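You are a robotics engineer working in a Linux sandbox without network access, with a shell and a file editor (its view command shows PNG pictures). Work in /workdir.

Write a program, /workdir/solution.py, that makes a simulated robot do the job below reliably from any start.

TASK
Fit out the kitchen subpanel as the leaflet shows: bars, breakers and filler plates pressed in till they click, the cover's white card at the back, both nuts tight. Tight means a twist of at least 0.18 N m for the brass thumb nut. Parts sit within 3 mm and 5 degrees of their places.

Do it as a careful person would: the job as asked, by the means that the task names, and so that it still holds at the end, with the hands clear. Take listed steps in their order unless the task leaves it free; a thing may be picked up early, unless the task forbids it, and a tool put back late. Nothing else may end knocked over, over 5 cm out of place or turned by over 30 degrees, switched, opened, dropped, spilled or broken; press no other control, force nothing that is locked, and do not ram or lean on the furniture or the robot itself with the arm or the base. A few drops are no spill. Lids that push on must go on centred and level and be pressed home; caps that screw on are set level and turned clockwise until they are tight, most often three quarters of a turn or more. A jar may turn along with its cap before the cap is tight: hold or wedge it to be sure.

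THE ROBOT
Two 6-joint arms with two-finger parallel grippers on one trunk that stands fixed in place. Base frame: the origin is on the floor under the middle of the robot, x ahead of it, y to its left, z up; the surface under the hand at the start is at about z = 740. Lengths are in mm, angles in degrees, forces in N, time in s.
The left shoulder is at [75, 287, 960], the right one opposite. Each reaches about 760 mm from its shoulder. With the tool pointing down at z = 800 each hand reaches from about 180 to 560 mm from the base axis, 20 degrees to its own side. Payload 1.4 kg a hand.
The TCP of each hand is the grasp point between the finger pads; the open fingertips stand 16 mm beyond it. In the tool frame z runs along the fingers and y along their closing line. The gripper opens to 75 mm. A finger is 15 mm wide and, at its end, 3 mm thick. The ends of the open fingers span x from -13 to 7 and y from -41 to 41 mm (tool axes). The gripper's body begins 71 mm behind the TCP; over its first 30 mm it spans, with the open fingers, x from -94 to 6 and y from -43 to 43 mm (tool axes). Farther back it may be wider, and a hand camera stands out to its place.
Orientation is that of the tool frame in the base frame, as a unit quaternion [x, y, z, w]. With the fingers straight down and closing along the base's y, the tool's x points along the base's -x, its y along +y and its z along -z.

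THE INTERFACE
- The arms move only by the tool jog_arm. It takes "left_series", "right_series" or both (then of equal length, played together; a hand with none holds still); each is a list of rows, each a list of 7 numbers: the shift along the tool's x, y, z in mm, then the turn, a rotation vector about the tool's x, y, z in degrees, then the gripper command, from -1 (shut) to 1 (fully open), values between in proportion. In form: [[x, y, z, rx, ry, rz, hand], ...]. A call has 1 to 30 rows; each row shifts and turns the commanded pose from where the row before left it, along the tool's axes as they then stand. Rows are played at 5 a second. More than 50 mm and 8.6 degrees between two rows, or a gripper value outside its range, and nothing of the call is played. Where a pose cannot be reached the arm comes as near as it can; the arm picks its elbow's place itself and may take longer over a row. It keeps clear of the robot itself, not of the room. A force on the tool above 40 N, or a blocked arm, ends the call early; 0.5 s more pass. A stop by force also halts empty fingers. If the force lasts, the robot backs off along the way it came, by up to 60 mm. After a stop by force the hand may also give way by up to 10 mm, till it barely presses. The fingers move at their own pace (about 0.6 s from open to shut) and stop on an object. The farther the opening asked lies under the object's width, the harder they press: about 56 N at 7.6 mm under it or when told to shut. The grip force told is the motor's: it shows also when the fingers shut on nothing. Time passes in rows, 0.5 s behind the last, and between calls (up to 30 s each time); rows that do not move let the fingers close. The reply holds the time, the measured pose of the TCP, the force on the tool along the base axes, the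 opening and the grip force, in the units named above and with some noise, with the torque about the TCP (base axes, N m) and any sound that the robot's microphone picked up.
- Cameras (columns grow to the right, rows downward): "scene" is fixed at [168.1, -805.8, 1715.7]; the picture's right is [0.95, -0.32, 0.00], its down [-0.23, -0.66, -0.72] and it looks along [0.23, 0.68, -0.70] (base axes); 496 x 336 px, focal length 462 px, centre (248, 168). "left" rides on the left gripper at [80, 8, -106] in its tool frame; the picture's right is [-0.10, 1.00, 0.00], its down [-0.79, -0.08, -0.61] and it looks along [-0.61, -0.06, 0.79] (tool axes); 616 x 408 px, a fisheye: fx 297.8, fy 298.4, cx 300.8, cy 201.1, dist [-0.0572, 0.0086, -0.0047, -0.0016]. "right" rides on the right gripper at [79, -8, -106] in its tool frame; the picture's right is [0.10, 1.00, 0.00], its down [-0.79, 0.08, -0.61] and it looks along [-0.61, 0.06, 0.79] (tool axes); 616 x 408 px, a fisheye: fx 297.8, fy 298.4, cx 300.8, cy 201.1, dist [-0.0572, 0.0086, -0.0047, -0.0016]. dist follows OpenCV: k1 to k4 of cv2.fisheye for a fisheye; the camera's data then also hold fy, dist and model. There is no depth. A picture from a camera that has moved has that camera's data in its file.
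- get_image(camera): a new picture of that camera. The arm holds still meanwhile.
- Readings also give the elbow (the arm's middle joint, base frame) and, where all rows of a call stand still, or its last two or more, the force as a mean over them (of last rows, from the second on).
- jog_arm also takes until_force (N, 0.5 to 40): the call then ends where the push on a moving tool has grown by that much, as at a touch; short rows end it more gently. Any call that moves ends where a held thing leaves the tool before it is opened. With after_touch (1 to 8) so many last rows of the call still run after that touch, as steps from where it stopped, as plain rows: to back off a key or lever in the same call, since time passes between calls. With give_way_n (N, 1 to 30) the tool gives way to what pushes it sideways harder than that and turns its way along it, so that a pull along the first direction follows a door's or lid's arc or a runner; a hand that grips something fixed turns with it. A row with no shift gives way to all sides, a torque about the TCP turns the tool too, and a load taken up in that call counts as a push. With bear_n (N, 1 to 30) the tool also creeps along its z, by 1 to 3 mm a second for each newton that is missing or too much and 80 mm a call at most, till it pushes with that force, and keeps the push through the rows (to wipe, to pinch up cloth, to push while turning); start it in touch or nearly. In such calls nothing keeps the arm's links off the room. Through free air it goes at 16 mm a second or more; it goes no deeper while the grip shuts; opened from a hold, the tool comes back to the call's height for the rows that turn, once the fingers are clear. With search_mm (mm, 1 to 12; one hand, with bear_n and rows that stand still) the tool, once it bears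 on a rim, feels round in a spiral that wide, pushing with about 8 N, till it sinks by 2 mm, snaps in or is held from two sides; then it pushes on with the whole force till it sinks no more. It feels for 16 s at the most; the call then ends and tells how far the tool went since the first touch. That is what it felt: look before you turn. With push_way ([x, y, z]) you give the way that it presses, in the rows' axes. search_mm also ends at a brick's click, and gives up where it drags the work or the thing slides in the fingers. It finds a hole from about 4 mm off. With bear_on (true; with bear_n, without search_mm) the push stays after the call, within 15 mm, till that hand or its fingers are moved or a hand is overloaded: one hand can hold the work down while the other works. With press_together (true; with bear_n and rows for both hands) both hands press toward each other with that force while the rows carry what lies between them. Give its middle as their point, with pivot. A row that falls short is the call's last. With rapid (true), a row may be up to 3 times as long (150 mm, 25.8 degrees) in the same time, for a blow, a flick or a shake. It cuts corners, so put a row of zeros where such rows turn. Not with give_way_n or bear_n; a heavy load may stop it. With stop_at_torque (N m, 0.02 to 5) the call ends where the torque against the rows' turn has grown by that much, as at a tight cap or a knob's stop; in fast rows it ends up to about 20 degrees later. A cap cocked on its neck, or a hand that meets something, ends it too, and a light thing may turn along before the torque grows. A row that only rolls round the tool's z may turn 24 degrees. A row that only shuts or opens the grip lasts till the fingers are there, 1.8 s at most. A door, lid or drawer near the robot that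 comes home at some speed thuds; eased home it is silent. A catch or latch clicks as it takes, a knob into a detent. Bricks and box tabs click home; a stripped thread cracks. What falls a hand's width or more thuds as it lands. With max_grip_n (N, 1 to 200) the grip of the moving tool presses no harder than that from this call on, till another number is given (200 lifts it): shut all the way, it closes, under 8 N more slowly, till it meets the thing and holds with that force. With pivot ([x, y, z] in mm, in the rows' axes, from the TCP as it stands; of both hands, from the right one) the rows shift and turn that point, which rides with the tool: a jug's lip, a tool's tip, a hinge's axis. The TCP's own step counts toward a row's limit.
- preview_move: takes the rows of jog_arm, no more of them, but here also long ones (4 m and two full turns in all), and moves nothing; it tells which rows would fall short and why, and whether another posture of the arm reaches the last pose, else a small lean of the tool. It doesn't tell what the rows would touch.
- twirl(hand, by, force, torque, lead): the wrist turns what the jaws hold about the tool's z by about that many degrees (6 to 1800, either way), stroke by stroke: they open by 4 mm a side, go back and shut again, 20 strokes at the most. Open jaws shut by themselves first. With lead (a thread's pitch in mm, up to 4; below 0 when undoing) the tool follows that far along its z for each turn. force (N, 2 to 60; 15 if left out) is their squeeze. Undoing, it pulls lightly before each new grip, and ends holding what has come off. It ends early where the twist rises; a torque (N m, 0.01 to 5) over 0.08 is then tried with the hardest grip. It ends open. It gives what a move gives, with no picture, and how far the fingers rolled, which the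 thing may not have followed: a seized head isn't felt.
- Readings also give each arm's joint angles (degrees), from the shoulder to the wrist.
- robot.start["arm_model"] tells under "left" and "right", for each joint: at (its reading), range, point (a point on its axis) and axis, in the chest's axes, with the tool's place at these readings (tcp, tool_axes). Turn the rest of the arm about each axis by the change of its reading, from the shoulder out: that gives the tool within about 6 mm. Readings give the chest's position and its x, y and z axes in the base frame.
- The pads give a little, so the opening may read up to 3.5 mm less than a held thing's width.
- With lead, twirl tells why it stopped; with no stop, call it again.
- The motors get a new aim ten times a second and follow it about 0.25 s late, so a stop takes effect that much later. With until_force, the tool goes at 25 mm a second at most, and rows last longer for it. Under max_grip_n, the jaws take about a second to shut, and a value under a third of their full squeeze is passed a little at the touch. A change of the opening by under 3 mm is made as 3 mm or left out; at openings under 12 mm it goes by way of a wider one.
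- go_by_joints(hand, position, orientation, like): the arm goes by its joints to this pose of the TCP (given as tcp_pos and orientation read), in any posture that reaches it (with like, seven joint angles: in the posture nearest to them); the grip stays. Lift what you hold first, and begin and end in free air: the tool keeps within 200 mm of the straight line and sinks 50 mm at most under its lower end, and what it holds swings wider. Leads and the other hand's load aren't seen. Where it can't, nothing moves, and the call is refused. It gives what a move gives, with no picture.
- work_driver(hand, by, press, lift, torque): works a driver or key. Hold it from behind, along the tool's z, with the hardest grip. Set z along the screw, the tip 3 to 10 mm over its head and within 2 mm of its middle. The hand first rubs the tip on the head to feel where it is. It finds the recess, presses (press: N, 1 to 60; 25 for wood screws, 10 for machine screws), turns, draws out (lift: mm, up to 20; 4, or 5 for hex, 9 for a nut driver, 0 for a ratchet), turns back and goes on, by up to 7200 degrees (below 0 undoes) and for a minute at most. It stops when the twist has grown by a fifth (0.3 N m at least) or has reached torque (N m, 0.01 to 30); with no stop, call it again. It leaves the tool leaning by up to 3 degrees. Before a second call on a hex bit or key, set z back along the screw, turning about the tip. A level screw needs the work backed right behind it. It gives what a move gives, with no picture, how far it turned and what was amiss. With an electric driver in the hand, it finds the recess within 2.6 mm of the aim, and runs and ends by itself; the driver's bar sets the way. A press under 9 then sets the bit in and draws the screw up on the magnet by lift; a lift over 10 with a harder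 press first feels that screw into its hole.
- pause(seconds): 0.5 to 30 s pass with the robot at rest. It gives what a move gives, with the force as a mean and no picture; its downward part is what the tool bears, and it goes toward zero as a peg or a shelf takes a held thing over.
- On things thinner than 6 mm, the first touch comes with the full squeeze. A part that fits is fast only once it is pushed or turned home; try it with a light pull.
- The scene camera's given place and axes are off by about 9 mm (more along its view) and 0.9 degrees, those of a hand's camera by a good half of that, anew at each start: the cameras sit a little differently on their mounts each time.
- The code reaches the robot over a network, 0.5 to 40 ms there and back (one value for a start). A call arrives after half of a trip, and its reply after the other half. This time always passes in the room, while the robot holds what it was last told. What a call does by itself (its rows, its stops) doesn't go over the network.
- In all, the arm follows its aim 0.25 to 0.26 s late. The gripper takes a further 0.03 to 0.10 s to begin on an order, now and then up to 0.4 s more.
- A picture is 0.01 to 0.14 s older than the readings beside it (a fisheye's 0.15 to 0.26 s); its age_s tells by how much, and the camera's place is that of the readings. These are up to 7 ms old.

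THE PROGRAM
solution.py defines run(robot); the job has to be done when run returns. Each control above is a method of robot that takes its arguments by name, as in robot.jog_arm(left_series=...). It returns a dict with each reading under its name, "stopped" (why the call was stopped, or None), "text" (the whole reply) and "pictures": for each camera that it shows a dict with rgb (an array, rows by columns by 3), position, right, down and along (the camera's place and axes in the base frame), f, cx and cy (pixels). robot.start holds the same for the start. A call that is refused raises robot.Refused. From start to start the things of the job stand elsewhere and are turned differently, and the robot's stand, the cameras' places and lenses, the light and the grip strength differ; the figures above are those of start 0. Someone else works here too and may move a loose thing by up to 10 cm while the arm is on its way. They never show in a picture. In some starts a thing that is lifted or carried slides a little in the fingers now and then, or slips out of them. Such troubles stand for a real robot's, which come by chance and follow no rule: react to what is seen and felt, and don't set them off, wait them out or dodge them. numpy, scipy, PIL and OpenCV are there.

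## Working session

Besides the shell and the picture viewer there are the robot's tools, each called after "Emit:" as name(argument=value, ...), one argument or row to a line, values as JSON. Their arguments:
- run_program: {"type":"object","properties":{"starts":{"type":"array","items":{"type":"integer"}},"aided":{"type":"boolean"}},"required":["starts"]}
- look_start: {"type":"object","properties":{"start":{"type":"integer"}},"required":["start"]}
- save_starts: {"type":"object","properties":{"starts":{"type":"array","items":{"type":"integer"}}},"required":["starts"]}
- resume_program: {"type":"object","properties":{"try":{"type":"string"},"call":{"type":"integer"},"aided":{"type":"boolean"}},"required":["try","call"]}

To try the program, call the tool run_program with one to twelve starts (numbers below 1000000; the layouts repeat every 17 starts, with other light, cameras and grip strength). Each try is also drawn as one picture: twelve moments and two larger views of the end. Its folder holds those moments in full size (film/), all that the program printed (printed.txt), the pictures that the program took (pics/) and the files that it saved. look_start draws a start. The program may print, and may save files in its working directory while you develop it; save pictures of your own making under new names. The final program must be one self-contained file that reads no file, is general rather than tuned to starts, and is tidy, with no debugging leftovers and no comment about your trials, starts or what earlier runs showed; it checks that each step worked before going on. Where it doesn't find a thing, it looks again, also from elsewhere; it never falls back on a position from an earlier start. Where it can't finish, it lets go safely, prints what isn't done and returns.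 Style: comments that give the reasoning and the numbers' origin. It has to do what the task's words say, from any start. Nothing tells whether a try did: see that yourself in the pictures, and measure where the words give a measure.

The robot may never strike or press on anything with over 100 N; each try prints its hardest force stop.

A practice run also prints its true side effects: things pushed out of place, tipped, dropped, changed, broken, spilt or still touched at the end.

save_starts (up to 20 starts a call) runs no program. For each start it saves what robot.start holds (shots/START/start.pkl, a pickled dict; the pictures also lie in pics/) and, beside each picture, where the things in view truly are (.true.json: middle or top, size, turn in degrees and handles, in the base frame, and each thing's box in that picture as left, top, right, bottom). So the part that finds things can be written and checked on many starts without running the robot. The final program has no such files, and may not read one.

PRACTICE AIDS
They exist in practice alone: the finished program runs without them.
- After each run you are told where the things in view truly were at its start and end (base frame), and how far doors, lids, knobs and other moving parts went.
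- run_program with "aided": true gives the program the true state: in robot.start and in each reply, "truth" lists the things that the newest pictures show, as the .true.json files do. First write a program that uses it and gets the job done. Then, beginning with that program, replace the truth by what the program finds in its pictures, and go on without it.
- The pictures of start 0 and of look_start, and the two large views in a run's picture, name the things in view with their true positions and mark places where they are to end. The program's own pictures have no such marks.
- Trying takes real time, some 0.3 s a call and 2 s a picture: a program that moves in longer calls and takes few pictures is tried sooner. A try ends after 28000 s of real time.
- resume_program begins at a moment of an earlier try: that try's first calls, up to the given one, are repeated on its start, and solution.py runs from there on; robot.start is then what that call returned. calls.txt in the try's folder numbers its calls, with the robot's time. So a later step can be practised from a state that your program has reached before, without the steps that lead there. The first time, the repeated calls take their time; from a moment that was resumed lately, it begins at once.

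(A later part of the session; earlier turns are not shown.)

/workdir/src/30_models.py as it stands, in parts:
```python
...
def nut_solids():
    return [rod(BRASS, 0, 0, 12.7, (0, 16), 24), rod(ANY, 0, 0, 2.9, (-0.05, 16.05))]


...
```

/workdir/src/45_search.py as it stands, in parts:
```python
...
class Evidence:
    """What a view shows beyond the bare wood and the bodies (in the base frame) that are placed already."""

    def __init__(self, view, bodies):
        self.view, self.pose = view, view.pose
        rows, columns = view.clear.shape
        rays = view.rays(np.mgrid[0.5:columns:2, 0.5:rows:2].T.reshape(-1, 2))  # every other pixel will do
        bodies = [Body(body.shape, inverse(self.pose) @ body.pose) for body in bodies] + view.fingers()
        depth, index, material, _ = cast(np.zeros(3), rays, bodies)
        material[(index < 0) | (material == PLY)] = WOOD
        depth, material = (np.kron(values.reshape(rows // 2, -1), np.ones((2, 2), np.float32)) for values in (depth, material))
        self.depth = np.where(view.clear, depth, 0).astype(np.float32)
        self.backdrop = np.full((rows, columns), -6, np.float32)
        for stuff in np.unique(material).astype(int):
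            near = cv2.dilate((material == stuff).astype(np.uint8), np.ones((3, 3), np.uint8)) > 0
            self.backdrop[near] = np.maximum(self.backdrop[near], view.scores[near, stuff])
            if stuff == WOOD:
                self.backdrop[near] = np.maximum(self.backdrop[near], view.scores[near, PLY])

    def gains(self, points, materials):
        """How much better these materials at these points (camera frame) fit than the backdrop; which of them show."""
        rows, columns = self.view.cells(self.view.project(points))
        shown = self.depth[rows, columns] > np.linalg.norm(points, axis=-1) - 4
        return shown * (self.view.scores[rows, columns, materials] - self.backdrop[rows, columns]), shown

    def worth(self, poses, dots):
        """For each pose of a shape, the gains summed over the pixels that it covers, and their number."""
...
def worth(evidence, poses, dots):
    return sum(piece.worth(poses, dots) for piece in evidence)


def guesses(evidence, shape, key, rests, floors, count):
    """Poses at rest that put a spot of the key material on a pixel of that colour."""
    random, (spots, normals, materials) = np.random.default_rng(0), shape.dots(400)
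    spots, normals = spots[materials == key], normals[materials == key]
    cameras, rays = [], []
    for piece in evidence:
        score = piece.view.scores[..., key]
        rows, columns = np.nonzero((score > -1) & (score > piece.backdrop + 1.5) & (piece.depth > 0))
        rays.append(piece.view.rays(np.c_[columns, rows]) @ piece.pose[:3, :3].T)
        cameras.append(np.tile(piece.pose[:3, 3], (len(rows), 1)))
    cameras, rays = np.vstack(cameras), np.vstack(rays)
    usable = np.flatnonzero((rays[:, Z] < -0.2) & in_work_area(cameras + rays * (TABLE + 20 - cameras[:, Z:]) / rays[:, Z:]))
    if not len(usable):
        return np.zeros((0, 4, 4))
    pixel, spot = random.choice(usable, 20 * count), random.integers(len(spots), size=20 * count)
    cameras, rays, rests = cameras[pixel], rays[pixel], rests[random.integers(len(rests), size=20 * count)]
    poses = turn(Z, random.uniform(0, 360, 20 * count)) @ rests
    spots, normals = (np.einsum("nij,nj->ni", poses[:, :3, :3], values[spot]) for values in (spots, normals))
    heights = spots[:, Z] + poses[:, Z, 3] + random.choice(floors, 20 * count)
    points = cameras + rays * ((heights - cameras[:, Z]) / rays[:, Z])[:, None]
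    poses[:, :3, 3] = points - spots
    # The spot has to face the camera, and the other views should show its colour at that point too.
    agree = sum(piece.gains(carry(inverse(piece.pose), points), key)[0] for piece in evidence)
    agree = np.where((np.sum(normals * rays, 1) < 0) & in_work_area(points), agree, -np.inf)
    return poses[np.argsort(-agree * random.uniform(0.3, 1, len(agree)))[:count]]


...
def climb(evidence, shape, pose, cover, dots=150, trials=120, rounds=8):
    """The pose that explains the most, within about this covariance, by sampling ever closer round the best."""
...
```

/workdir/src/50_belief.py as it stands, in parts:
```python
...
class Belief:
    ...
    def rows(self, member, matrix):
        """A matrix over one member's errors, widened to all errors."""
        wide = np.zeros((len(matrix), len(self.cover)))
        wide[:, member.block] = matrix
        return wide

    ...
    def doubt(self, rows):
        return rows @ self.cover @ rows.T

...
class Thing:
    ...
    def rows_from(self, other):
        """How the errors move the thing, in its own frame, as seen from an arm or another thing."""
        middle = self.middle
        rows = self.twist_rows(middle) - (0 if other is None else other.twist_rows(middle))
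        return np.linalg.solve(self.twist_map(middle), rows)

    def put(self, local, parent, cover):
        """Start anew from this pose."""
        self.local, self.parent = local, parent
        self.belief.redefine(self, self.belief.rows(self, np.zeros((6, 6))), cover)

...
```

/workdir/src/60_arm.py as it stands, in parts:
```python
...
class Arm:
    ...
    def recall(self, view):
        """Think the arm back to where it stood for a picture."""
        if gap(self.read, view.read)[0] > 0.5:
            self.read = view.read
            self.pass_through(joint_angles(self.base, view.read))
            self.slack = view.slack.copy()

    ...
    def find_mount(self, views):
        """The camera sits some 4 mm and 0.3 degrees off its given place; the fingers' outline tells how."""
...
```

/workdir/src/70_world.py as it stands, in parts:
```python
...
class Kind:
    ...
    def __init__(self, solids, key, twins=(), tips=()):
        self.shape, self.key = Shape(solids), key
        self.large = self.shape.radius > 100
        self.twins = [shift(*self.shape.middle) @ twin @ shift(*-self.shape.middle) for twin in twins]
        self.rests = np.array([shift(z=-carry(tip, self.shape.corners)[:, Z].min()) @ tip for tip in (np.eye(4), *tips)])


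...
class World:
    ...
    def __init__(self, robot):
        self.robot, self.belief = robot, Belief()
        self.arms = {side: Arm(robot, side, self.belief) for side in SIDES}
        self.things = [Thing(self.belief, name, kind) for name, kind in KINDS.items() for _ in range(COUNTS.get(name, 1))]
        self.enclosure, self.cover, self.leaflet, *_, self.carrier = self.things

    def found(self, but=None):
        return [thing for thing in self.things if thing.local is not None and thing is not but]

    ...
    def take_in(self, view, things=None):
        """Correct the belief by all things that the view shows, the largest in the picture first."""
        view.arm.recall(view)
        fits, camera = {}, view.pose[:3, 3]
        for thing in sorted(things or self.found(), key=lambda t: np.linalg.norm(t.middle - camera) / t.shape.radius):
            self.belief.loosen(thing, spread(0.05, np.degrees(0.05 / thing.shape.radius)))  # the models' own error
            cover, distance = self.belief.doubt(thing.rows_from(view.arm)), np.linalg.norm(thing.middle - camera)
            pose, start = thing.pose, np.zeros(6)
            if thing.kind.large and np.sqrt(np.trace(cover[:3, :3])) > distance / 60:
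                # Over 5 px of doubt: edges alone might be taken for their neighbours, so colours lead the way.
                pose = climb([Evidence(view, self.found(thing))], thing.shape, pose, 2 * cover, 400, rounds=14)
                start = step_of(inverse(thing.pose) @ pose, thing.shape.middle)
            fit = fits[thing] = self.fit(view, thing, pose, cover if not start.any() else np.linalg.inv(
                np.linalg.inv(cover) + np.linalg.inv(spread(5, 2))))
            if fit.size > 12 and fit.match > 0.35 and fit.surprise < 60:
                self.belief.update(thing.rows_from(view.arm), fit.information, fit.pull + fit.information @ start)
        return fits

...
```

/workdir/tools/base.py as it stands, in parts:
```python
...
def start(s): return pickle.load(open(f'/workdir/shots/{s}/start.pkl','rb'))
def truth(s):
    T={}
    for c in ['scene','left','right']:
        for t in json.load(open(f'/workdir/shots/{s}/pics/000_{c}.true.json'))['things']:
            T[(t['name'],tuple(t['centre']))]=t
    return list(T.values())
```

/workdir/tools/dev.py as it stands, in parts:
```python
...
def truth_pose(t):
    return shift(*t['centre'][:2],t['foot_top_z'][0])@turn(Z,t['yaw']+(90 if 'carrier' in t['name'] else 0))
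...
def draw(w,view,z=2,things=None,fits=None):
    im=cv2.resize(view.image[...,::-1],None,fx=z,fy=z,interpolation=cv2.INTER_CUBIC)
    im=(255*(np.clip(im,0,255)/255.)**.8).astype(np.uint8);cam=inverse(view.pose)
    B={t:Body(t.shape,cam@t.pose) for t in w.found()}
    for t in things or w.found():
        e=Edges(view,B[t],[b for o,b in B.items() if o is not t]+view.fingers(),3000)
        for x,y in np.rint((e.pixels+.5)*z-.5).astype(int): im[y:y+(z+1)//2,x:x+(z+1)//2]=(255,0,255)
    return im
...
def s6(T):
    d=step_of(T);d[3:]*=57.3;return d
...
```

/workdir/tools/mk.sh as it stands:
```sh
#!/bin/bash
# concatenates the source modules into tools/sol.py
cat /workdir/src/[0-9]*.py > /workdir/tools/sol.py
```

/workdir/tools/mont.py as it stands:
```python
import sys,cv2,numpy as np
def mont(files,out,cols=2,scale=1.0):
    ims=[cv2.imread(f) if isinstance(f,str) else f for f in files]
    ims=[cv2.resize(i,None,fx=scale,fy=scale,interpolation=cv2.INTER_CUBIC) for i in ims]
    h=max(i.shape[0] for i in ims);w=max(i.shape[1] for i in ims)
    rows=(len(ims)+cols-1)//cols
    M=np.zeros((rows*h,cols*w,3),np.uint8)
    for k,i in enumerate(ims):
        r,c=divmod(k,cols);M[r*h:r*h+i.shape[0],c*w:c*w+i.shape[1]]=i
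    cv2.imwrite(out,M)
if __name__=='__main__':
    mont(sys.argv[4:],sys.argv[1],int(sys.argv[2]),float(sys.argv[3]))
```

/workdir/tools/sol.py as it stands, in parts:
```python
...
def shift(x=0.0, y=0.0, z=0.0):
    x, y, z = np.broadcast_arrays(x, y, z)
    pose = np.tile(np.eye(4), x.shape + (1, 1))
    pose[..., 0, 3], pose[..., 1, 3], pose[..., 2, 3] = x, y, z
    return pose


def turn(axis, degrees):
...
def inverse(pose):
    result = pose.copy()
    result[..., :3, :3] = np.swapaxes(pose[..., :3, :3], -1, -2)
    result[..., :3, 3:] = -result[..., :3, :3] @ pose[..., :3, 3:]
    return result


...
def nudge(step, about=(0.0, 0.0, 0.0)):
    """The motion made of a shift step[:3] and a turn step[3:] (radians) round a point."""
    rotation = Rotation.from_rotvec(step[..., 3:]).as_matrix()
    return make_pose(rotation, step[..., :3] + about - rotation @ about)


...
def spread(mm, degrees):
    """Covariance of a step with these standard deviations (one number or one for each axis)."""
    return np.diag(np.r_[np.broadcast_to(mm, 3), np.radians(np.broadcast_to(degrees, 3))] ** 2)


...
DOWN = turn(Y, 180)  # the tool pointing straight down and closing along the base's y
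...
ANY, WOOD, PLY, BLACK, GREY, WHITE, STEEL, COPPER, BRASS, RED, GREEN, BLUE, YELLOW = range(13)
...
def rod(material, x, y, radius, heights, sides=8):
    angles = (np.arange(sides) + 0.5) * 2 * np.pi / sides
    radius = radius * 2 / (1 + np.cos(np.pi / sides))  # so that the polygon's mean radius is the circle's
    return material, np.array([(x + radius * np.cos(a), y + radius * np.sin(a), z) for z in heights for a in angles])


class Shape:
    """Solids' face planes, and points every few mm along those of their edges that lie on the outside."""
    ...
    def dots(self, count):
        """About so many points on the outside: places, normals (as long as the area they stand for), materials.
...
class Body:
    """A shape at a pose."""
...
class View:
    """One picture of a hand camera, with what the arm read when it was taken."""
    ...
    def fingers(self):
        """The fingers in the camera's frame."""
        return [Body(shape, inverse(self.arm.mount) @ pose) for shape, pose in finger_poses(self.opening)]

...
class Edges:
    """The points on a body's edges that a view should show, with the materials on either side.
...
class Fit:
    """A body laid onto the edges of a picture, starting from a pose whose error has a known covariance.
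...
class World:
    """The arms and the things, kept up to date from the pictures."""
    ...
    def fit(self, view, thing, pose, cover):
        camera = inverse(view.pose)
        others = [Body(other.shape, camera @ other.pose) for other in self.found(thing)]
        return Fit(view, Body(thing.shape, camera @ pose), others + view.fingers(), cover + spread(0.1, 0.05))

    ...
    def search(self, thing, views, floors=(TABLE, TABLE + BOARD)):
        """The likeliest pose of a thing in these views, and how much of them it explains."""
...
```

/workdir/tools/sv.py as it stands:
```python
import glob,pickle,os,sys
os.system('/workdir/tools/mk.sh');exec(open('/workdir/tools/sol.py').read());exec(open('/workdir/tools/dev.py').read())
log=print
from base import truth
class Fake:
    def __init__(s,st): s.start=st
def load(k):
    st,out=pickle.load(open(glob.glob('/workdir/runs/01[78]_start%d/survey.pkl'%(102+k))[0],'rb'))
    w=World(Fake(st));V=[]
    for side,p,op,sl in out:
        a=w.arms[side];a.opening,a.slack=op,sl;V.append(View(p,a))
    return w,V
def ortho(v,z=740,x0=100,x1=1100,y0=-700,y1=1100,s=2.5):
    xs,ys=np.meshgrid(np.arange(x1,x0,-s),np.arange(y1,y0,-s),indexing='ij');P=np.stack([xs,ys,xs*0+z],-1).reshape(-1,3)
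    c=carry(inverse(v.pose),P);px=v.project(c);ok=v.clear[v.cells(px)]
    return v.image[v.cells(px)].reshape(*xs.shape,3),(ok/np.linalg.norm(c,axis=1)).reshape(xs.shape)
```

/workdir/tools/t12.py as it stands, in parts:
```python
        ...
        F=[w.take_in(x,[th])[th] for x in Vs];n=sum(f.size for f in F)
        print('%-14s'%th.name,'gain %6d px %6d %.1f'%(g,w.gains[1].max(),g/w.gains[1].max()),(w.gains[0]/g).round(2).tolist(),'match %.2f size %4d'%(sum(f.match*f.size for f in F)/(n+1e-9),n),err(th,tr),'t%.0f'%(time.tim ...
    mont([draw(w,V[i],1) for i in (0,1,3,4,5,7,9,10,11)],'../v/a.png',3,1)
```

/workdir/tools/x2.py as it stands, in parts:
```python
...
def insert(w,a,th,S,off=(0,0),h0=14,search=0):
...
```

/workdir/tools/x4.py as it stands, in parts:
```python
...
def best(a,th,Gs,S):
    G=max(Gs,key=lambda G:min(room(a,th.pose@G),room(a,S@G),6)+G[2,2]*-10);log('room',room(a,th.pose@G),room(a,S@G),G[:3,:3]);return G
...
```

```bash
cd /workdir; python - <<'E'
p='/workdir/src/45_search.py';s=open(p).read()
s=s.replace('''    def __init__(self, view, bodies):''','''    def __init__(self, view, bodies, key):''')
s=s.replace('''            if stuff == WOOD:
''','''            if stuff == WOOD and key != PLY:  # the two woods are only told apart where one of them is sought
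''')
open(p,'w').write(s)
p='/workdir/src/70_world.py';s=open(p).read()
s=s.replace("Evidence(view, self.found(thing))","Evidence(view, self.found(thing), thing.kind.key)")
open(p,'w').write(s)
p='/workdir/src/45_search.py';s=open(p).read()
s=s.replace("(score > piece.backdrop + 1.5)","(score > piece.backdrop + 1)")
open(p,'w').write(s)
p='/workdir/tools/t12.py';s=open(p).read()
s=s.replace("(w.gains[0]/g).round(2).tolist()","(100*w.gains[0]/g).astype(int)").replace("'../v/a.png'","'../v/d%d.png'%k")
open(p,'w').write(s)
E
cd tools; export OMP_NUM_THREADS=1 OPENBLAS_NUM_THREADS=1; (python t12.py 0 1 2 4 5 6 7 8 > ../v/d1.txt 2>&1 &  python t12.py 9 10 11 12 13 14 15 16 > ../v/d2.txt 2>&1; wait); cat ../v/d1.txt ../v/d2.txt | sed 's/ breaker/B/; s/  */ /g; s/gain //; s/match //; s/size //' | cut -c1-110 | awk '{print}' > ../v/d.txt; grep -E "layout|carrier|Error" ../v/d.txt
```

```text
== layout 0
carrier 31075 px 58493 0.5 [100 91] 0.13 1362 [ -25.8 -502.6 0.5] yaw 60/-91 tilt 0/0 t48
== layout 1
carrier 56841 px 199827 0.3 [100 88] 0.54 2126 [ 6.9 -4.7 0.6] yaw -180/-90 tilt 0/0 t43
== layout 2
carrier 46778 px 211918 0.2 [ 95 100] 0.38 2406 [-41.4 -10.1 0.4] yaw -0/-89 tilt 0/0 t46
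== layout 4
carrier 40193 px 250750 0.2 [ 76 100] 0.29 2415 [37.1 22.8 0.5] yaw -180/-91 tilt 0/0 t37
== layout 5
carrier 62094 px 222434 0.3 [ 92 100] 0.72 1905 [-6.5 3.1 0.8] yaw 1/-90 tilt 0/0 t47
== layout 6
carrier 34940 px 212079 0.2 [100 71] 0.16 2078 [ 6.2 -13.9 0.5] yaw -161/-90 tilt 0/0 t46
== layout 7
carrier 39495 px 170786 0.2 [100 96] 0.70 1677 [-5.1 -4.3 -0. ] yaw -1/-90 tilt 0/0 t45
== layout 8
carrier 29289 px 180439 0.2 [ 90 100] 0.54 2026 [-4.5 -1.7 0.2] yaw 180/-90 tilt 0/0 t51
== layout 9
carrier 38733 px 223833 0.2 [ 99 100] 0.36 1992 [-27.6 -2.1 0.4] yaw 179/-90 tilt 0/0 t51
== layout 10
carrier 48848 px 170708 0.3 [100 96] 0.75 2086 [ 1.3 -4.7 0.4] yaw -1/-90 tilt 0/0 t42
== layout 11
carrier 32122 px 66095 0.5 [100 90] 0.16 1713 [ 73.6 -455.9 0.6] yaw 2/-90 tilt 0/0 t46
== layout 12
carrier 36589 px 191893 0.2 [100 68] 0.54 2107 [12.6 8.5 0.1] yaw -178/-90 tilt 0/0 t42
== layout 13
carrier 37802 px 181057 0.2 [ 81 100] 0.56 1931 [14.7 6. 0.3] yaw -180/-90 tilt 0/0 t45
== layout 14
carrier 51438 px 206658 0.2 [81 99] 0.48 1958 [5.2 5.4 0.3] yaw -179/-90 tilt 0/0 t44
== layout 15
carrier 45363 px 208677 0.2 [100 94] 0.40 2283 [ 3.1 -20.3 0.1] yaw -174/-84 tilt 0/0 t50
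== layout 16
carrier -4673 px 168861 -0.0 [100 136] 0.22 1926 [-0.8 25.3 0.3] yaw -156/-90 tilt 0/0 t51
```

```bash
cd /workdir; cat > tools/an.py <<'E'
import re,sys,numpy as np
for blk in open(sys.argv[1]).read().split('== layout ')[1:]:
    L=blk.split('\n');rows=[]
    for l in L[2:]:
        m=re.search(r'\] ([\d.]+) (\d+) \[(.*)\] yaw (-?\d+)/(-?\d+) tilt (\d+)/(\d+)',l)
        if m and 'carrier' not in l: rows.append((l,float(m[1]),np.array(m[3].split(),float),int(m[4])-int(m[5]),int(m[6]),int(m[7])))
        elif 'leaflet' in l and float(l.split(']')[1].split()[0])<.6: print(L[0],l)
    med=np.median([r[2] for r in rows[2:]],0);print('layout',L[0],med,len(rows),'minmatch',min(r[1] for r in rows))
    for i,(l,m,e,dy,t,tt) in enumerate(rows):
        per=360 if 'B ' in l or i<2 else 180
        bad=m<.5 or np.linalg.norm(e-med)>(16 if i<2 else 5.5) or (abs(t-tt)>8 and 'nut' not in l) or ('nut' in l and abs(min(t,180-t)-min(tt,180-tt))>25) or ('nut' not in l and tt<20 and abs((dy+per/2)%per-per/2)>6)
        if bad: print('   ',l)
E
python tools/an.py v/d.txt
```

```text
layout 0 [-5.9 -1.2 -0.2] 15 minmatch 0.65
    filler 4678 px 3677 1.3 [ 99 91 100 90] 0.76 614 [-3.9 -1.3 2.2] yaw -92/-91 tilt 176/0 t42
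    nut 5987 px 1381 4.3 [100] 0.76 174 [-4. -0.4 1.7] yaw -67/-91 tilt 116/0 t43
    nut 3775 px 852 4.4 [100] 0.81 179 [-0.3 1.6 -2.6] yaw 80/-166 tilt 14/0 t45
layout 1 [ 7.3 -6.1  1.2] 15 minmatch 0.67
    filler 7711 px 4565 1.7 [ 99 94 100 96] 0.67 492 [ 8. -6.1 4.7] yaw 90/-90 tilt 171/0 t33
    nut 9026 px 2276 4.0 [100] 0.69 309 [ 8.8 -5.7 1.6] yaw -41/-168 tilt 81/0 t38
    nut 4881 px 1217 4.0 [100] 0.74 191 [ 7.7 -3.6 1.5] yaw -43/57 tilt 93/0 t40
layout 2 [  0.  -11.6   0. ] 15 minmatch 0.63
    filler 11479 px 5960 1.9 [ 99 91 100 92] 0.71 731 [ -0.2 -11.6 3.3] yaw -91/-89 tilt 172/0 t35
    filler 10040 px 6313 1.6 [ 98 94 100 94] 0.63 729 [ -0.3 -11.6 3.7] yaw -90/-89 tilt 176/0 t39
    nut 11455 px 2962 3.9 [100] 0.65 340 [ -0.1 -14. 1. ] yaw 24/-89 tilt 86/0 t41
    nut 6180 px 1499 4.1 [100] 0.77 226 [ 2.7 -13.5 0.9] yaw -88/57 tilt 90/0 t43
4 leaflet 98096 px 72732 1.3 [100] 0.50 1115 t8
layout 4 [-5.65 42.   -9.45] 14 minmatch 0.08
    enclosure 143958 px 19136 7.5 [45 40] 0.34 2834 [36.3 20.5 0.8] yaw 13/8 tilt 0/0 t3
    cover 199278 px 126386 1.6 [100 77] 0.51 3188 [-7.8 45.4 -0.5] yaw 21/11 tilt 0/0 t6
    redB 16467 px 11962 1.4 [100 97] 0.25 1350 [ 40.4 38.8 -16.2] yaw -174/89 tilt 101/98 t10
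    redB 12766 px 14003 0.9 [100 86] 0.25 1190 [ 42.9 45.2 -18.5] yaw 15/-91 tilt 91/0 t13
    blueB 50394 px 11473 4.4 [100 99] 0.08 622 [-203.8 101.8 27.2] yaw -173/-91 tilt 140/0 t15
    blueB 28124 px 5840 4.8 [100 98] 0.17 642 [-222.4 -106.6 -3.1] yaw 30/-91 tilt 118/0 t16
    greenB 7908 px 11505 0.7 [ 97 100] 0.29 1583 [ 64.6 37.9 -31.9] yaw 95/-91 tilt 16/0 t19
    yellowB 2324 px 1339 1.7 [100 99] 0.17 362 [ -59.5 -542. 8.6] yaw -172/-91 tilt 90/0 t20
    blackB 75156 px 28180 2.7 [100 97] 0.36 1621 [ 31.4 24.5 -10.3] yaw 179/179 tilt 105/104 t23
    neutral bar 8802 px 5203 1.7 [100 86 74 83] 0.22 456 [-388.9 -143.9 -4.8] yaw -78/-91 tilt 25/0 t25
    filler 3892 px 2214 1.8 [ 97 97 100 93] 0.36 164 [-42.7 827.4 -12.1] yaw 104/-91 tilt 161/0 t28
    filler 3927 px 2468 1.6 [ 97 96 100 92] 0.42 214 [-95.2 812.7 -16.4] yaw 107/-91 tilt 18/0 t30
    nut 1058 px 807 1.3 [100] 0.45 167 [47.5 60.3 -8.6] yaw 104/71 tilt 18/0 t32
    nut 596 px 494 1.2 [100] 0.38 86 [161. 346.6 10.7] yaw 14/71 tilt 34/0 t34
layout 5 [-5.8  1.2  2.5] 15 minmatch 0.25
    blackB 102874 px 30769 3.3 [100 97] 0.34 1480 [ 1.2 -0.1 -7.5] yaw 87/-90 tilt 114/0 t27
    filler 3157 px 1825 1.7 [ 99 99 100 98] 0.25 266 [ 24.5 -284.7 13.1] yaw 96/-90 tilt 99/0 t39
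    nut 11978 px 2943 4.1 [99] 0.71 375 [-1.3 1.2 1.8] yaw 122/-116 tilt 94/0 t41
    nut 4624 px 1033 4.5 [100] 0.72 149 [-3.7 4.8 2.2] yaw 77/-45 tilt 87/0 t43
6 leaflet 207912 px 117356 1.8 [99] 0.42 1429 t9
layout 6 [32.6 -1.6 -1.9] 15 minmatch 0.23
    enclosure 195132 px 8229 23.7 [17 15] 0.38 2607 [50.8 -8.8 0.5] yaw -89/-85 tilt 0/0 t3
    cover 121144 px 97615 1.2 [100 90] 0.23 2670 [ 5.2 65.8 0.4] yaw 97/-78 tilt 0/0 t6
    redB 48189 px 18639 2.6 [100 99] 0.36 1758 [31.4 -5.2 6.2] yaw 87/-90 tilt 10/0 t11
    redB 43515 px 13299 3.3 [ 94 100] 0.47 1076 [23.8 3.4 -1.9] yaw -93/-90 tilt 7/0 t14
    blueB 50651 px 15574 3.3 [100 98] 0.47 1318 [32.2 2.2 -4.1] yaw -94/-90 tilt 3/0 t16
    blueB 38244 px 11205 3.4 [100 96] 0.57 883 [28. 2.1 -1.9] yaw -92/-90 tilt 6/0 t18
    greenB 50935 px 16988 3.0 [ 94 100] 0.40 1731 [33.1 -2.7 6.3] yaw -92/-90 tilt 7/0 t21
    blackB 89509 px 28282 3.2 [ 95 100] 0.30 1366 [ 44.8 5.9 -17.1] yaw 85/-90 tilt 112/0 t26
    neutral bar 18963 px 13256 1.4 [100 73 72 80] 0.52 1053 [35. -6. 0.4] yaw 91/-90 tilt 5/0 t29
    ground bar 25269 px 7232 3.5 [99 71 29 78] 0.72 1144 [32.2 -8.8 3.2] yaw -87/96 tilt 84/90 t33
    filler 9440 px 5678 1.7 [ 99 99 100 96] 0.65 688 [29.8 -1.6 4.5] yaw -179/-176 tilt 178/0 t36
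    filler 8145 px 1792 4.5 [100 98 98 99] 0.27 238 [121. 812.5 -5.1] yaw -5/-176 tilt 75/0 t38
    nut 10544 px 2776 3.8 [100] 0.68 354 [33.5 -5.4 -3.1] yaw -143/-23 tilt 95/0 t40
    nut 3181 px 999 3.2 [100] 0.57 161 [45.6 -0.4 -7.9] yaw 168/177 tilt 14/90 t42
layout 7 [-2.8 -6.  -3.9] 15 minmatch 0.19
    neutral bar 6606 px 4320 1.5 [ 98 94 95 100] 0.19 480 [-148.7 -562.3 -11.3] yaw 29/-90 tilt 177/0 t28
    nut 3109 px 1051 3.0 [100] 0.70 184 [ 1.5 -4.2 -10.1] yaw 17/-16 tilt 21/90 t41
layout 8 [-4.4 -0.7 -1.8] 15 minmatch 0.24
    neutral bar 5827 px 3884 1.5 [100 98 94 95] 0.24 452 [-136.2 -501. -3.1] yaw 21/-90 tilt 88/0 t32
    filler 7201 px 4795 1.5 [ 99 94 100 92] 0.72 730 [-3.6 -0.4 0.7] yaw -91/-90 tilt 175/0 t43
layout 9 [-5.8 -1.4  0.7] 15 minmatch 0.66
    filler 10344 px 6375 1.6 [ 94 100 94 99] 0.74 745 [-6.7 -2.3 3.7] yaw 89/-90 tilt 174/0 t41
    filler 9523 px 6076 1.6 [ 99 96 100 94] 0.67 712 [-5.8 -2.4 3.6] yaw -91/-90 tilt 173/0 t44
    nut 11965 px 3013 4.0 [100] 0.69 385 [-5.7 -3. 0.8] yaw 169/66 tilt 108/0 t46
layout 10 [ 1.6 -5.1 -0.4] 15 minmatch 0.25
    neutral bar 7363 px 4268 1.7 [ 99 97 96 100] 0.25 430 [-107.4 -612.3 -10.9] yaw -176/-90 tilt 167/0 t26
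    filler 7696 px 5442 1.4 [100 93 98 94] 0.70 900 [ 1.6 -7. 2. ] yaw 79/-99 tilt 175/0 t31
    filler 5050 px 4455 1.1 [ 98 100 98 96] 0.66 654 [ 1. -6.9 1.1] yaw -94/-90 tilt 103/0 t34
layout 11 [ 0.7  3.2 -0.7] 15 minmatch 0.32
    blackB 121410 px 31816 3.8 [100 95] 0.32 2120 [4.7 4.2 0.2] yaw -96/-90 tilt 15/0 t27
    nut 10056 px 2414 4.2 [100] 0.75 328 [2.7 3.2 0.3] yaw 57/-90 tilt 83/0 t42
layout 12 [14.2  5.9 -0.5] 15 minmatch 0.21
    enclosure 174385 px 35941 4.9 [61 54] 0.60 2510 [-6.5 -5.8 0.5] yaw 94/95 tilt 0/0 t3
    cover 183050 px 65419 2.8 [100 84] 0.77 1988 [-1.1 -5.4 0.3] yaw 167/168 tilt 0/0 t5
    redB 37783 px 19172 2.0 [100 98] 0.35 1722 [ 0.8 -5.4 -2.9] yaw 85/-90 tilt 6/0 t9
    redB 29993 px 13390 2.2 [100 96] 0.49 1475 [ 1. -1.6 2.6] yaw 90/-90 tilt 2/0 t12
    blueB 35061 px 16486 2.1 [ 96 100] 0.52 1586 [21.5 7.3 -9.6] yaw -90/-90 tilt 2/0 t14
    blueB 31496 px 16323 1.9 [ 94 100] 0.43 1408 [ 3.7 -1.7 -0.1] yaw 90/-90 tilt 1/0 t16
    blackB 78312 px 18400 4.3 [100 95] 0.77 1133 [ 8.6 4.2 -2.9] yaw -178/-180 tilt 75/75 t23
    neutral bar 7620 px 5061 1.5 [99 95 93 99] 0.21 480 [ -78.1 -584.9 -13.8] yaw -143/-90 tilt 93/0 t26
    nut 5420 px 1305 4.2 [100] 0.76 230 [14.8 11.6 -2.3] yaw 124/-90 tilt 14/0 t38
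layout 13 [16.2  5.  -1.7] 15 minmatch 0.25
    neutral bar 5580 px 3592 1.6 [99 94 95 99] 0.25 384 [-140.2 -575.2 -14.4] yaw -158/-90 tilt 176/0 t28
    filler 6343 px 5304 1.2 [ 99 95 100 95] 0.73 916 [17.3 4.7 -0. ] yaw -90/-90 tilt 175/0 t34
    filler 5032 px 4964 1.0 [ 99 93 100 94] 0.72 798 [16.2 5. 0.5] yaw 90/-90 tilt 176/0 t37
    nut 2622 px 682 3.8 [100] 0.72 107 [14.7 9.6 0.9] yaw -41/-107 tilt 100/0 t41
layout 14 [12.4  5.1 -3.1] 15 minmatch 0.31
    blackB 101913 px 25230 4.0 [ 99 100] 0.37 1342 [13.7 8.1 -6.3] yaw -60/119 tilt 113/80 t25
    neutral bar 7011 px 4906 1.4 [ 99 100 66 45] 0.62 715 [17.8 6.3 -7.8] yaw -90/-89 tilt 176/90 t28
    filler 5211 px 5235 1.0 [ 99 97 100 96] 0.69 880 [ 9. 3.9 -0.5] yaw 89/-90 tilt 176/0 t34
    filler 2917 px 2285 1.3 [100 98 99 98] 0.31 334 [ -52.3 -434.2 5.5] yaw -84/-90 tilt 11/0 t36
layout 15 [ 1.8 -6.7 -0.6] 15 minmatch 0.39
    blackB 98994 px 27453 3.6 [100 97] 0.39 1625 [ 10.2 -7.2 -16.2] yaw 92/-84 tilt 121/0 t28
    filler 9900 px 5282 1.9 [ 98 95 100 95] 0.70 582 [ 1.8 -6. 2. ] yaw 120/119 tilt 168/0 t38
    filler 8896 px 5190 1.7 [ 99 94 100 93] 0.76 652 [ 2.2 -6.1 4.2] yaw 95/-84 tilt 174/0 t41
    nut 8498 px 2265 3.8 [100] 0.78 299 [ 2.6 -7.2 0.7] yaw -100/-84 tilt 101/0 t44
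layout 16 [-2.8 10.4 -6.7] 15 minmatch 0.37
    redB 44025 px 18060 2.4 [ 98 100] 0.60 1740 [-3.4 2.6 -5.9] yaw -90/-90 tilt 1/0 t11
    blackB 71853 px 22933 3.1 [ 99 100] 0.37 1487 [ 1.9 9.4 -19.2] yaw 90/-90 tilt 96/0 t29
    neutral bar 5926 px 5190 1.1 [100 86 83 68] 0.64 522 [-6.6 14. -3. ] yaw 86/-90 tilt 4/0 t32
    filler 6086 px 4807 1.3 [ 98 94 100 95] 0.72 780 [ 0.5 11.5 -8.3] yaw -90/-90 tilt 178/0 t39
    filler 5278 px 4534 1.2 [ 98 96 100 94] 0.71 722 [-1.2 11.7 -6.1] yaw -89/-90 tilt 177/0 t43
    nut 4740 px 1234 3.8 [100] 0.77 239 [-3.3 16. -6.6] yaw 132/-90 tilt 13/0 t47
```

```bash
cd /workdir; ls runs/013_start10 runs/013_start10/pics | tr '\n' ' '; python - <<'E'
import sys;sys.path.insert(0,'tools')
from base import truth
for k in range(17):
    print(k,[(t['name'].split()[-1][:3],int(t['tilt']),int(t['foot_top_z'][0])) for t in truth(k) if t['tilt']>1])
E
```

```text
runs/013_start10: calls.txt ck_70_nut.pkl film film.png log.txt o000_lift10.jpg o001_lift20.jpg o002_lift35.jpg o003_lift60.jpg o004_lift100.jpg o005_over.jpg o006_over.jpg o007_in.jpg o008_end.jpg o009_nut.jpg o010_nut.jpg o011_nutin.jpg o012_nutoff.jpg o013_nutgrip.jpg pics printed.txt solution.py  runs/013_start10/pics: 000_left.json 000_left.png 000_right.json 000_right.png 000_scene.json 000_scene.png 003_left.json 003_left.png 006_left.json 006_left.png 009_left.json 009_left.png 011_left.json 011_left.png 013_left.json 013_left.png 016_left.json 016_left.png 021_left.json 021_left.png 024_left.json 024_left.png 026_left.json 026_left.png 028_left.json 028_left.png 031_left.json 031_left.png 033_left.json 033_left.png 035_left.json 035_left.png 038_left.json 038_left.png 040_left.json 040_left.png 042_left.json 042_left.png 047_left.json 047_left.png 050_left.json 050_left.png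 052_left.json 052_left.png 059_left.json 059_left.png 062_left.json 062_left.png 064_left.json 064_left.png 066_left.json 066_left.png 068_left.json 068_left.png 071_left.json 071_left.png 075_left.json 075_left.png 078_left.json 078_left.png 080_left.json 080_left.png 082_left.json 082_left.png 0 []
1 [('bar', 86, 740)]
2 [('bre', 100, 735)]
3 [('bre', 90, 740), ('bar', 90, 740), ('nut', 53, 736)]
4 [('bre', 104, 736), ('bre', 98, 738), ('bar', 78, 740)]
5 [('bar', 79, 740)]
6 [('bar', 90, 740), ('nut', 90, 735)]
7 [('bre', 71, 740), ('bre', 91, 739), ('bar', 75, 740), ('nut', 90, 735)]
8 [('bar', 90, 740)]
9 [('bre', 98, 737), ('bre', 89, 740)]
10 [('bar', 102, 737)]
11 [('bre', 83, 739), ('bar', 90, 740)]
12 [('bre', 75, 740), ('bar', 90, 740)]
13 [('bre', 97, 737), ('bar', 90, 740)]
14 [('bre', 80, 740), ('bre', 79, 739), ('bar', 90, 749), ('bar', 90, 749)]
15 [('bar', 77, 740)]
16 [('bar', 90, 749)]
```

```bash
cd /workdir; python - <<'E'
import cv2,sys
sys.path.insert(0,'tools')
from mont import mont
ims=[cv2.imread('runs/013_start10/pics/%03d_left.png'%i)[110:290,200:410] for i in (50,52,59,62,66,71,75,78)]
mont(ims,'v/a.png',4,2.2)
E
```

```text
(no output)
```

View /workdir/v/a.png

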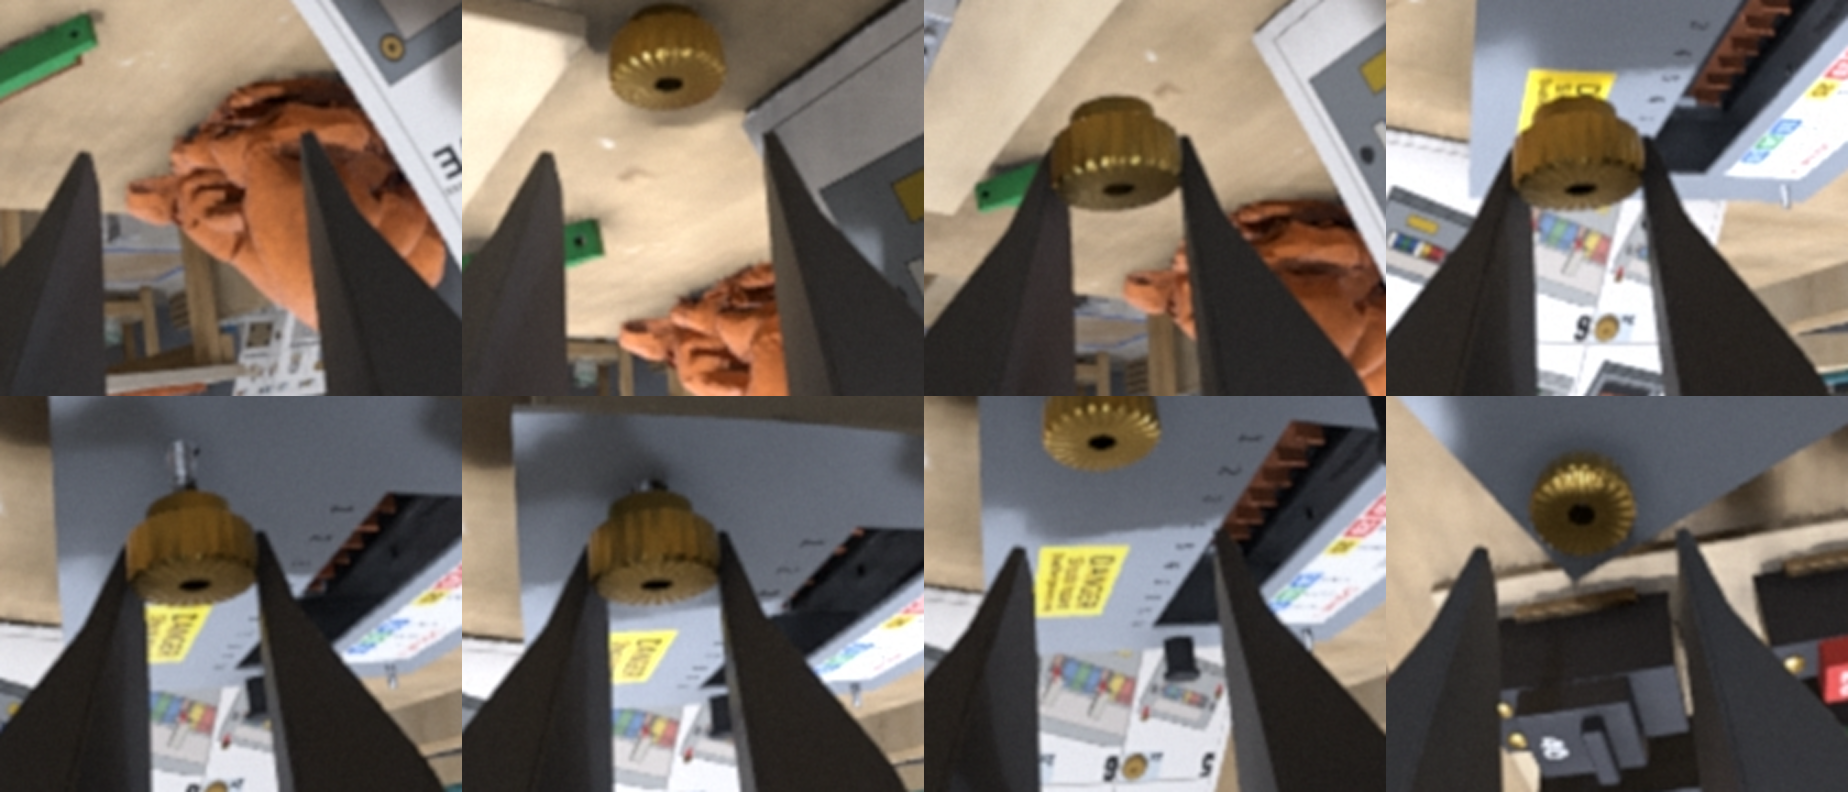

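```bash
cd /workdir; cat > tools/t13.py <<'E'
exec(open('sv.py').read())
import json
from mont import mont
def pic(run,i,side='left'):
    p=json.load(open('/workdir/runs/%s/pics/%03d_%s.json'%(run,i,side)));p['rgb']=cv2.imread('/workdir/runs/%s/pics/%03d_%s.png'%(run,i,side))[...,::-1];return p
if __name__=='__main__':
  from base import start
  w=World(Fake(start(10)));a=w.arms['left'];a.find_mount([View(pic('013_start10',i),a) for i in (3,6,9)])
  a.opening=25;V=[View(pic('013_start10',i),a) for i in (59,62,64,66,68,71)]
  def model(r,h,R,H): return Shape([rod(BRASS,0,0,r,(0,h+1),24),rod(BRASS,0,0,R,(h,H),24),rod(ANY,0,0,2.9,(-.05,H+.05))],1)
  S=model(8.5,6,12.7,16);best=None
  for t in (-30,-15,0,15,30):
    P=inverse(a.mount)@shift(z=5)@turn(Y,t)@DOWN@shift(z=-12);f=Fit(V[0],Body(S,P),V[0].fingers(),spread(3,8))
    if best is None or f.match>best[0]: best=f.match,P@nudge(f.step,S.middle)
  P=best[1];print(best[0],s6(a.mount@P@DOWN))
  def sc(*d):
    S=model(*d);F=[Fit(v,Body(S,P),v.fingers(),spread(1,2)) for v in V];return np.mean([f.match for f in F]),np.mean([np.sqrt(f.weight@f.off**2/f.weight.sum()) for f in F])
  d0=np.array([8.5,6,12.7,16])
  for j in range(4):
    print(j,['%.1f: %.2f %.2f'%(d0[j]+x,*sc(*(d0+np.eye(4)[j]*x))) for x in (-1,-.5,0,.5,1)])
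  ims=[]
  for v in V[::2]:
    f=Fit(v,Body(S,P),v.fingers(),spread(1,2));e=Edges(v,Body(S,P@nudge(f.step,S.middle)),v.fingers());z=6
    im=cv2.resize(v.image[...,::-1]*1.4,None,fx=z,fy=z,interpolation=cv2.INTER_CUBIC).clip(0,255).astype(np.uint8)
    for x,y in np.rint((e.pixels+.5)*z-.5).astype(int): im[y:y+2,x:x+2]=(255,0,255)
    ims.append(im[140*z:220*z,245*z:335*z])
  mont(ims,'../v/a.png',3,1)
E
cd tools; python t13.py
```

```text
0.8190651749002483 [13.2 -0.3 13.7  3.3 33.5  2.8]
0 ['7.5: 0.66 0.43', '8.0: 0.72 0.39', '8.5: 0.74 0.33', '9.0: 0.73 0.36', '9.5: 0.67 0.41']
1 ['5.0: 0.66 0.41', '5.5: 0.72 0.38', '6.0: 0.74 0.33', '6.5: 0.72 0.34', '7.0: 0.68 0.36']
2 ['11.7: 0.71 0.31', '12.2: 0.73 0.33', '12.7: 0.74 0.33', '13.2: 0.69 0.38', '13.7: 0.59 0.41']
3 ['15.0: 0.70 0.35', '15.5: 0.73 0.37', '16.0: 0.74 0.33', '16.5: 0.74 0.33', '17.0: 0.72 0.34']
```

View /workdir/v/a.png

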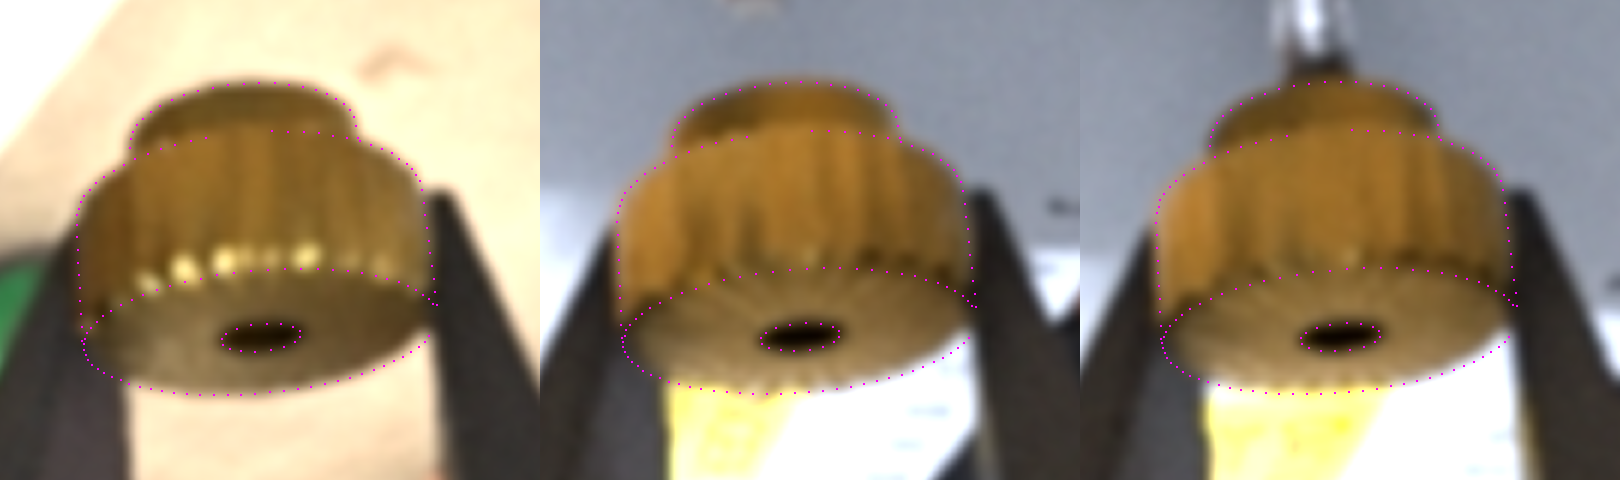

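```bash
cd /workdir; python - <<'E'
p='/workdir/src/30_models.py';s=open(p).read()
s=s.replace("    return [rod(BRASS, 0, 0, 12.7, (0, 16), 24), rod(ANY, 0, 0, 2.9, (-0.05, 16.05))]","    return [rod(BRASS, 0, 0, 8.5, (0, 7), 16), rod(BRASS, 0, 0, 12.6, (6, 16), 24), rod(BLACK, 0, 0, 2.9, (-0.05, 16.05))]")
open(p,'w').write(s)
E
cat > tools/t14.py <<'E'
exec(open('sv.py').read())
from mont import mont
ims=[]
for k in map(int,sys.argv[1:]):
    w,V=load(k);t0=time.time();tr=truth(k);print('== layout',k,tr[0]['centre'],tr[0]['yaw'])
    for a in w.arms.values(): a.find_mount([v for v in V if v.arm is a][:4])
    L=[v for v in V if v.arm.side=='left'];th=w.enclosure
    for v in L:
        P,g=w.search(th,[v]);th.put(P,None,spread([25,25,.3],[.05,.05,5]));v.arm.recall(v);cover=w.belief.doubt(th.rows_from(v.arm));E=[Evidence(v,[],GREY)]
        out=[]
        for it in range(3):
            P=climb(E,th.shape,P,2*cover,400,rounds=14);f=w.fit(v,th,P,spread(5,2));out.append('%d m%.2f'%(worth(E,P[None],th.shape.dots(3000))[0,0]/1000,f.match))
        print(int(g/1000),out,f.size.round(),s6(inverse(truth_pose(tr[0]))@P@nudge(f.step,th.shape.middle)))
        th.local=P@nudge(f.step,th.shape.middle);ims.append(draw(w,v,1));th.local=None
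mont(ims,'../v/a.png',4,.7)
E
cd tools; python t14.py 4 6 12
```

```text
== layout 4 [471.0, 130.0, 775.0] 8.0
143 ['141 m0.54', '144 m0.53', '144 m0.50'] 264.0 [ 14.9 -31.7   6.3  -6.4   4.1  -3.7]
133 ['138 m0.55', '136 m0.54', '132 m0.54'] 264.0 [ 11.2 -35.   -1.5  -3.    3.4  -2. ]
81 ['90 m0.36', '94 m0.31', '100 m0.32'] 178.0 [-24.9  21.   60.9 -18.4   6.5 -95.4]
110 ['113 m0.51', '114 m0.42', '117 m0.41'] 270.0 [ 17.1 -19.2  -4.1  13.1  11.8  -6.8]
117 ['121 m0.51', '132 m0.35', '142 m0.32'] 227.0 [  1.6  -9.3  -2.6  24.6 -18.7   4. ]
77 ['81 m0.11', '88 m0.16', '89 m0.09'] 288.0 [-208.4  222.7  124.4    1.4   -0.4  109.8]
64 ['71 m0.68', '71 m0.68', '71 m0.68'] 238.0 [ 3.2 14.3 -8.8  1.9 -4.  -2. ]
== layout 6 [366.0, 122.0, 775.0] -85.0
195 ['211 m0.45', '211 m0.45', '221 m0.35'] 264.0 [  2.4  -6.   14.4 -17.6   7.2   1.3]
194 ['199 m0.56', '210 m0.48', '216 m0.35'] 221.0 [  0.8 -11.5  33.6 -24.2   3.6   0.8]
184 ['186 m0.71', '185 m0.71', '185 m0.71'] 220.0 [-2.  -4.3 -1.3 -1.6  0.1 -1. ]
166 ['169 m0.75', '189 m0.46', '209 m0.39'] 227.0 [ -0.5 -14.2  41.8 -30.   -0.5  -0.6]
106 ['109 m0.62', '110 m0.61', '112 m0.62'] 183.0 [-5.7 -4.4 -2.2 -0.9  0.8 -0.2]
4 ['10 m0.22', '35 m0.14', '26 m0.21'] 55.0 [-572.   163.8  274.7   14.8    6.1   53.2]
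34 ['36 m0.63', '36 m0.58', '37 m0.56'] 189.0 [ 29.7 -23.9  29.  -14.5  -0.8  -9.6]
== layout 12 [459.0, 303.0, 775.0] 95.0
146 ['160 m0.68', '162 m0.68', '168 m0.39'] 235.0 [  2.2  -1.2 -13.2  25.7  -3.1   1.3]Traceback (most recent call last):
  File "/workdir/tools/t14.py", line 13, in <module>
    print(int(g/1000),out,f.size.round(),s6(inverse(truth_pose(tr[0]))@P@nudge(f.step,th.shape.middle)))
                          ^^^^^^^^^^^^
AttributeError: 'float' object has no attribute 'round'
```

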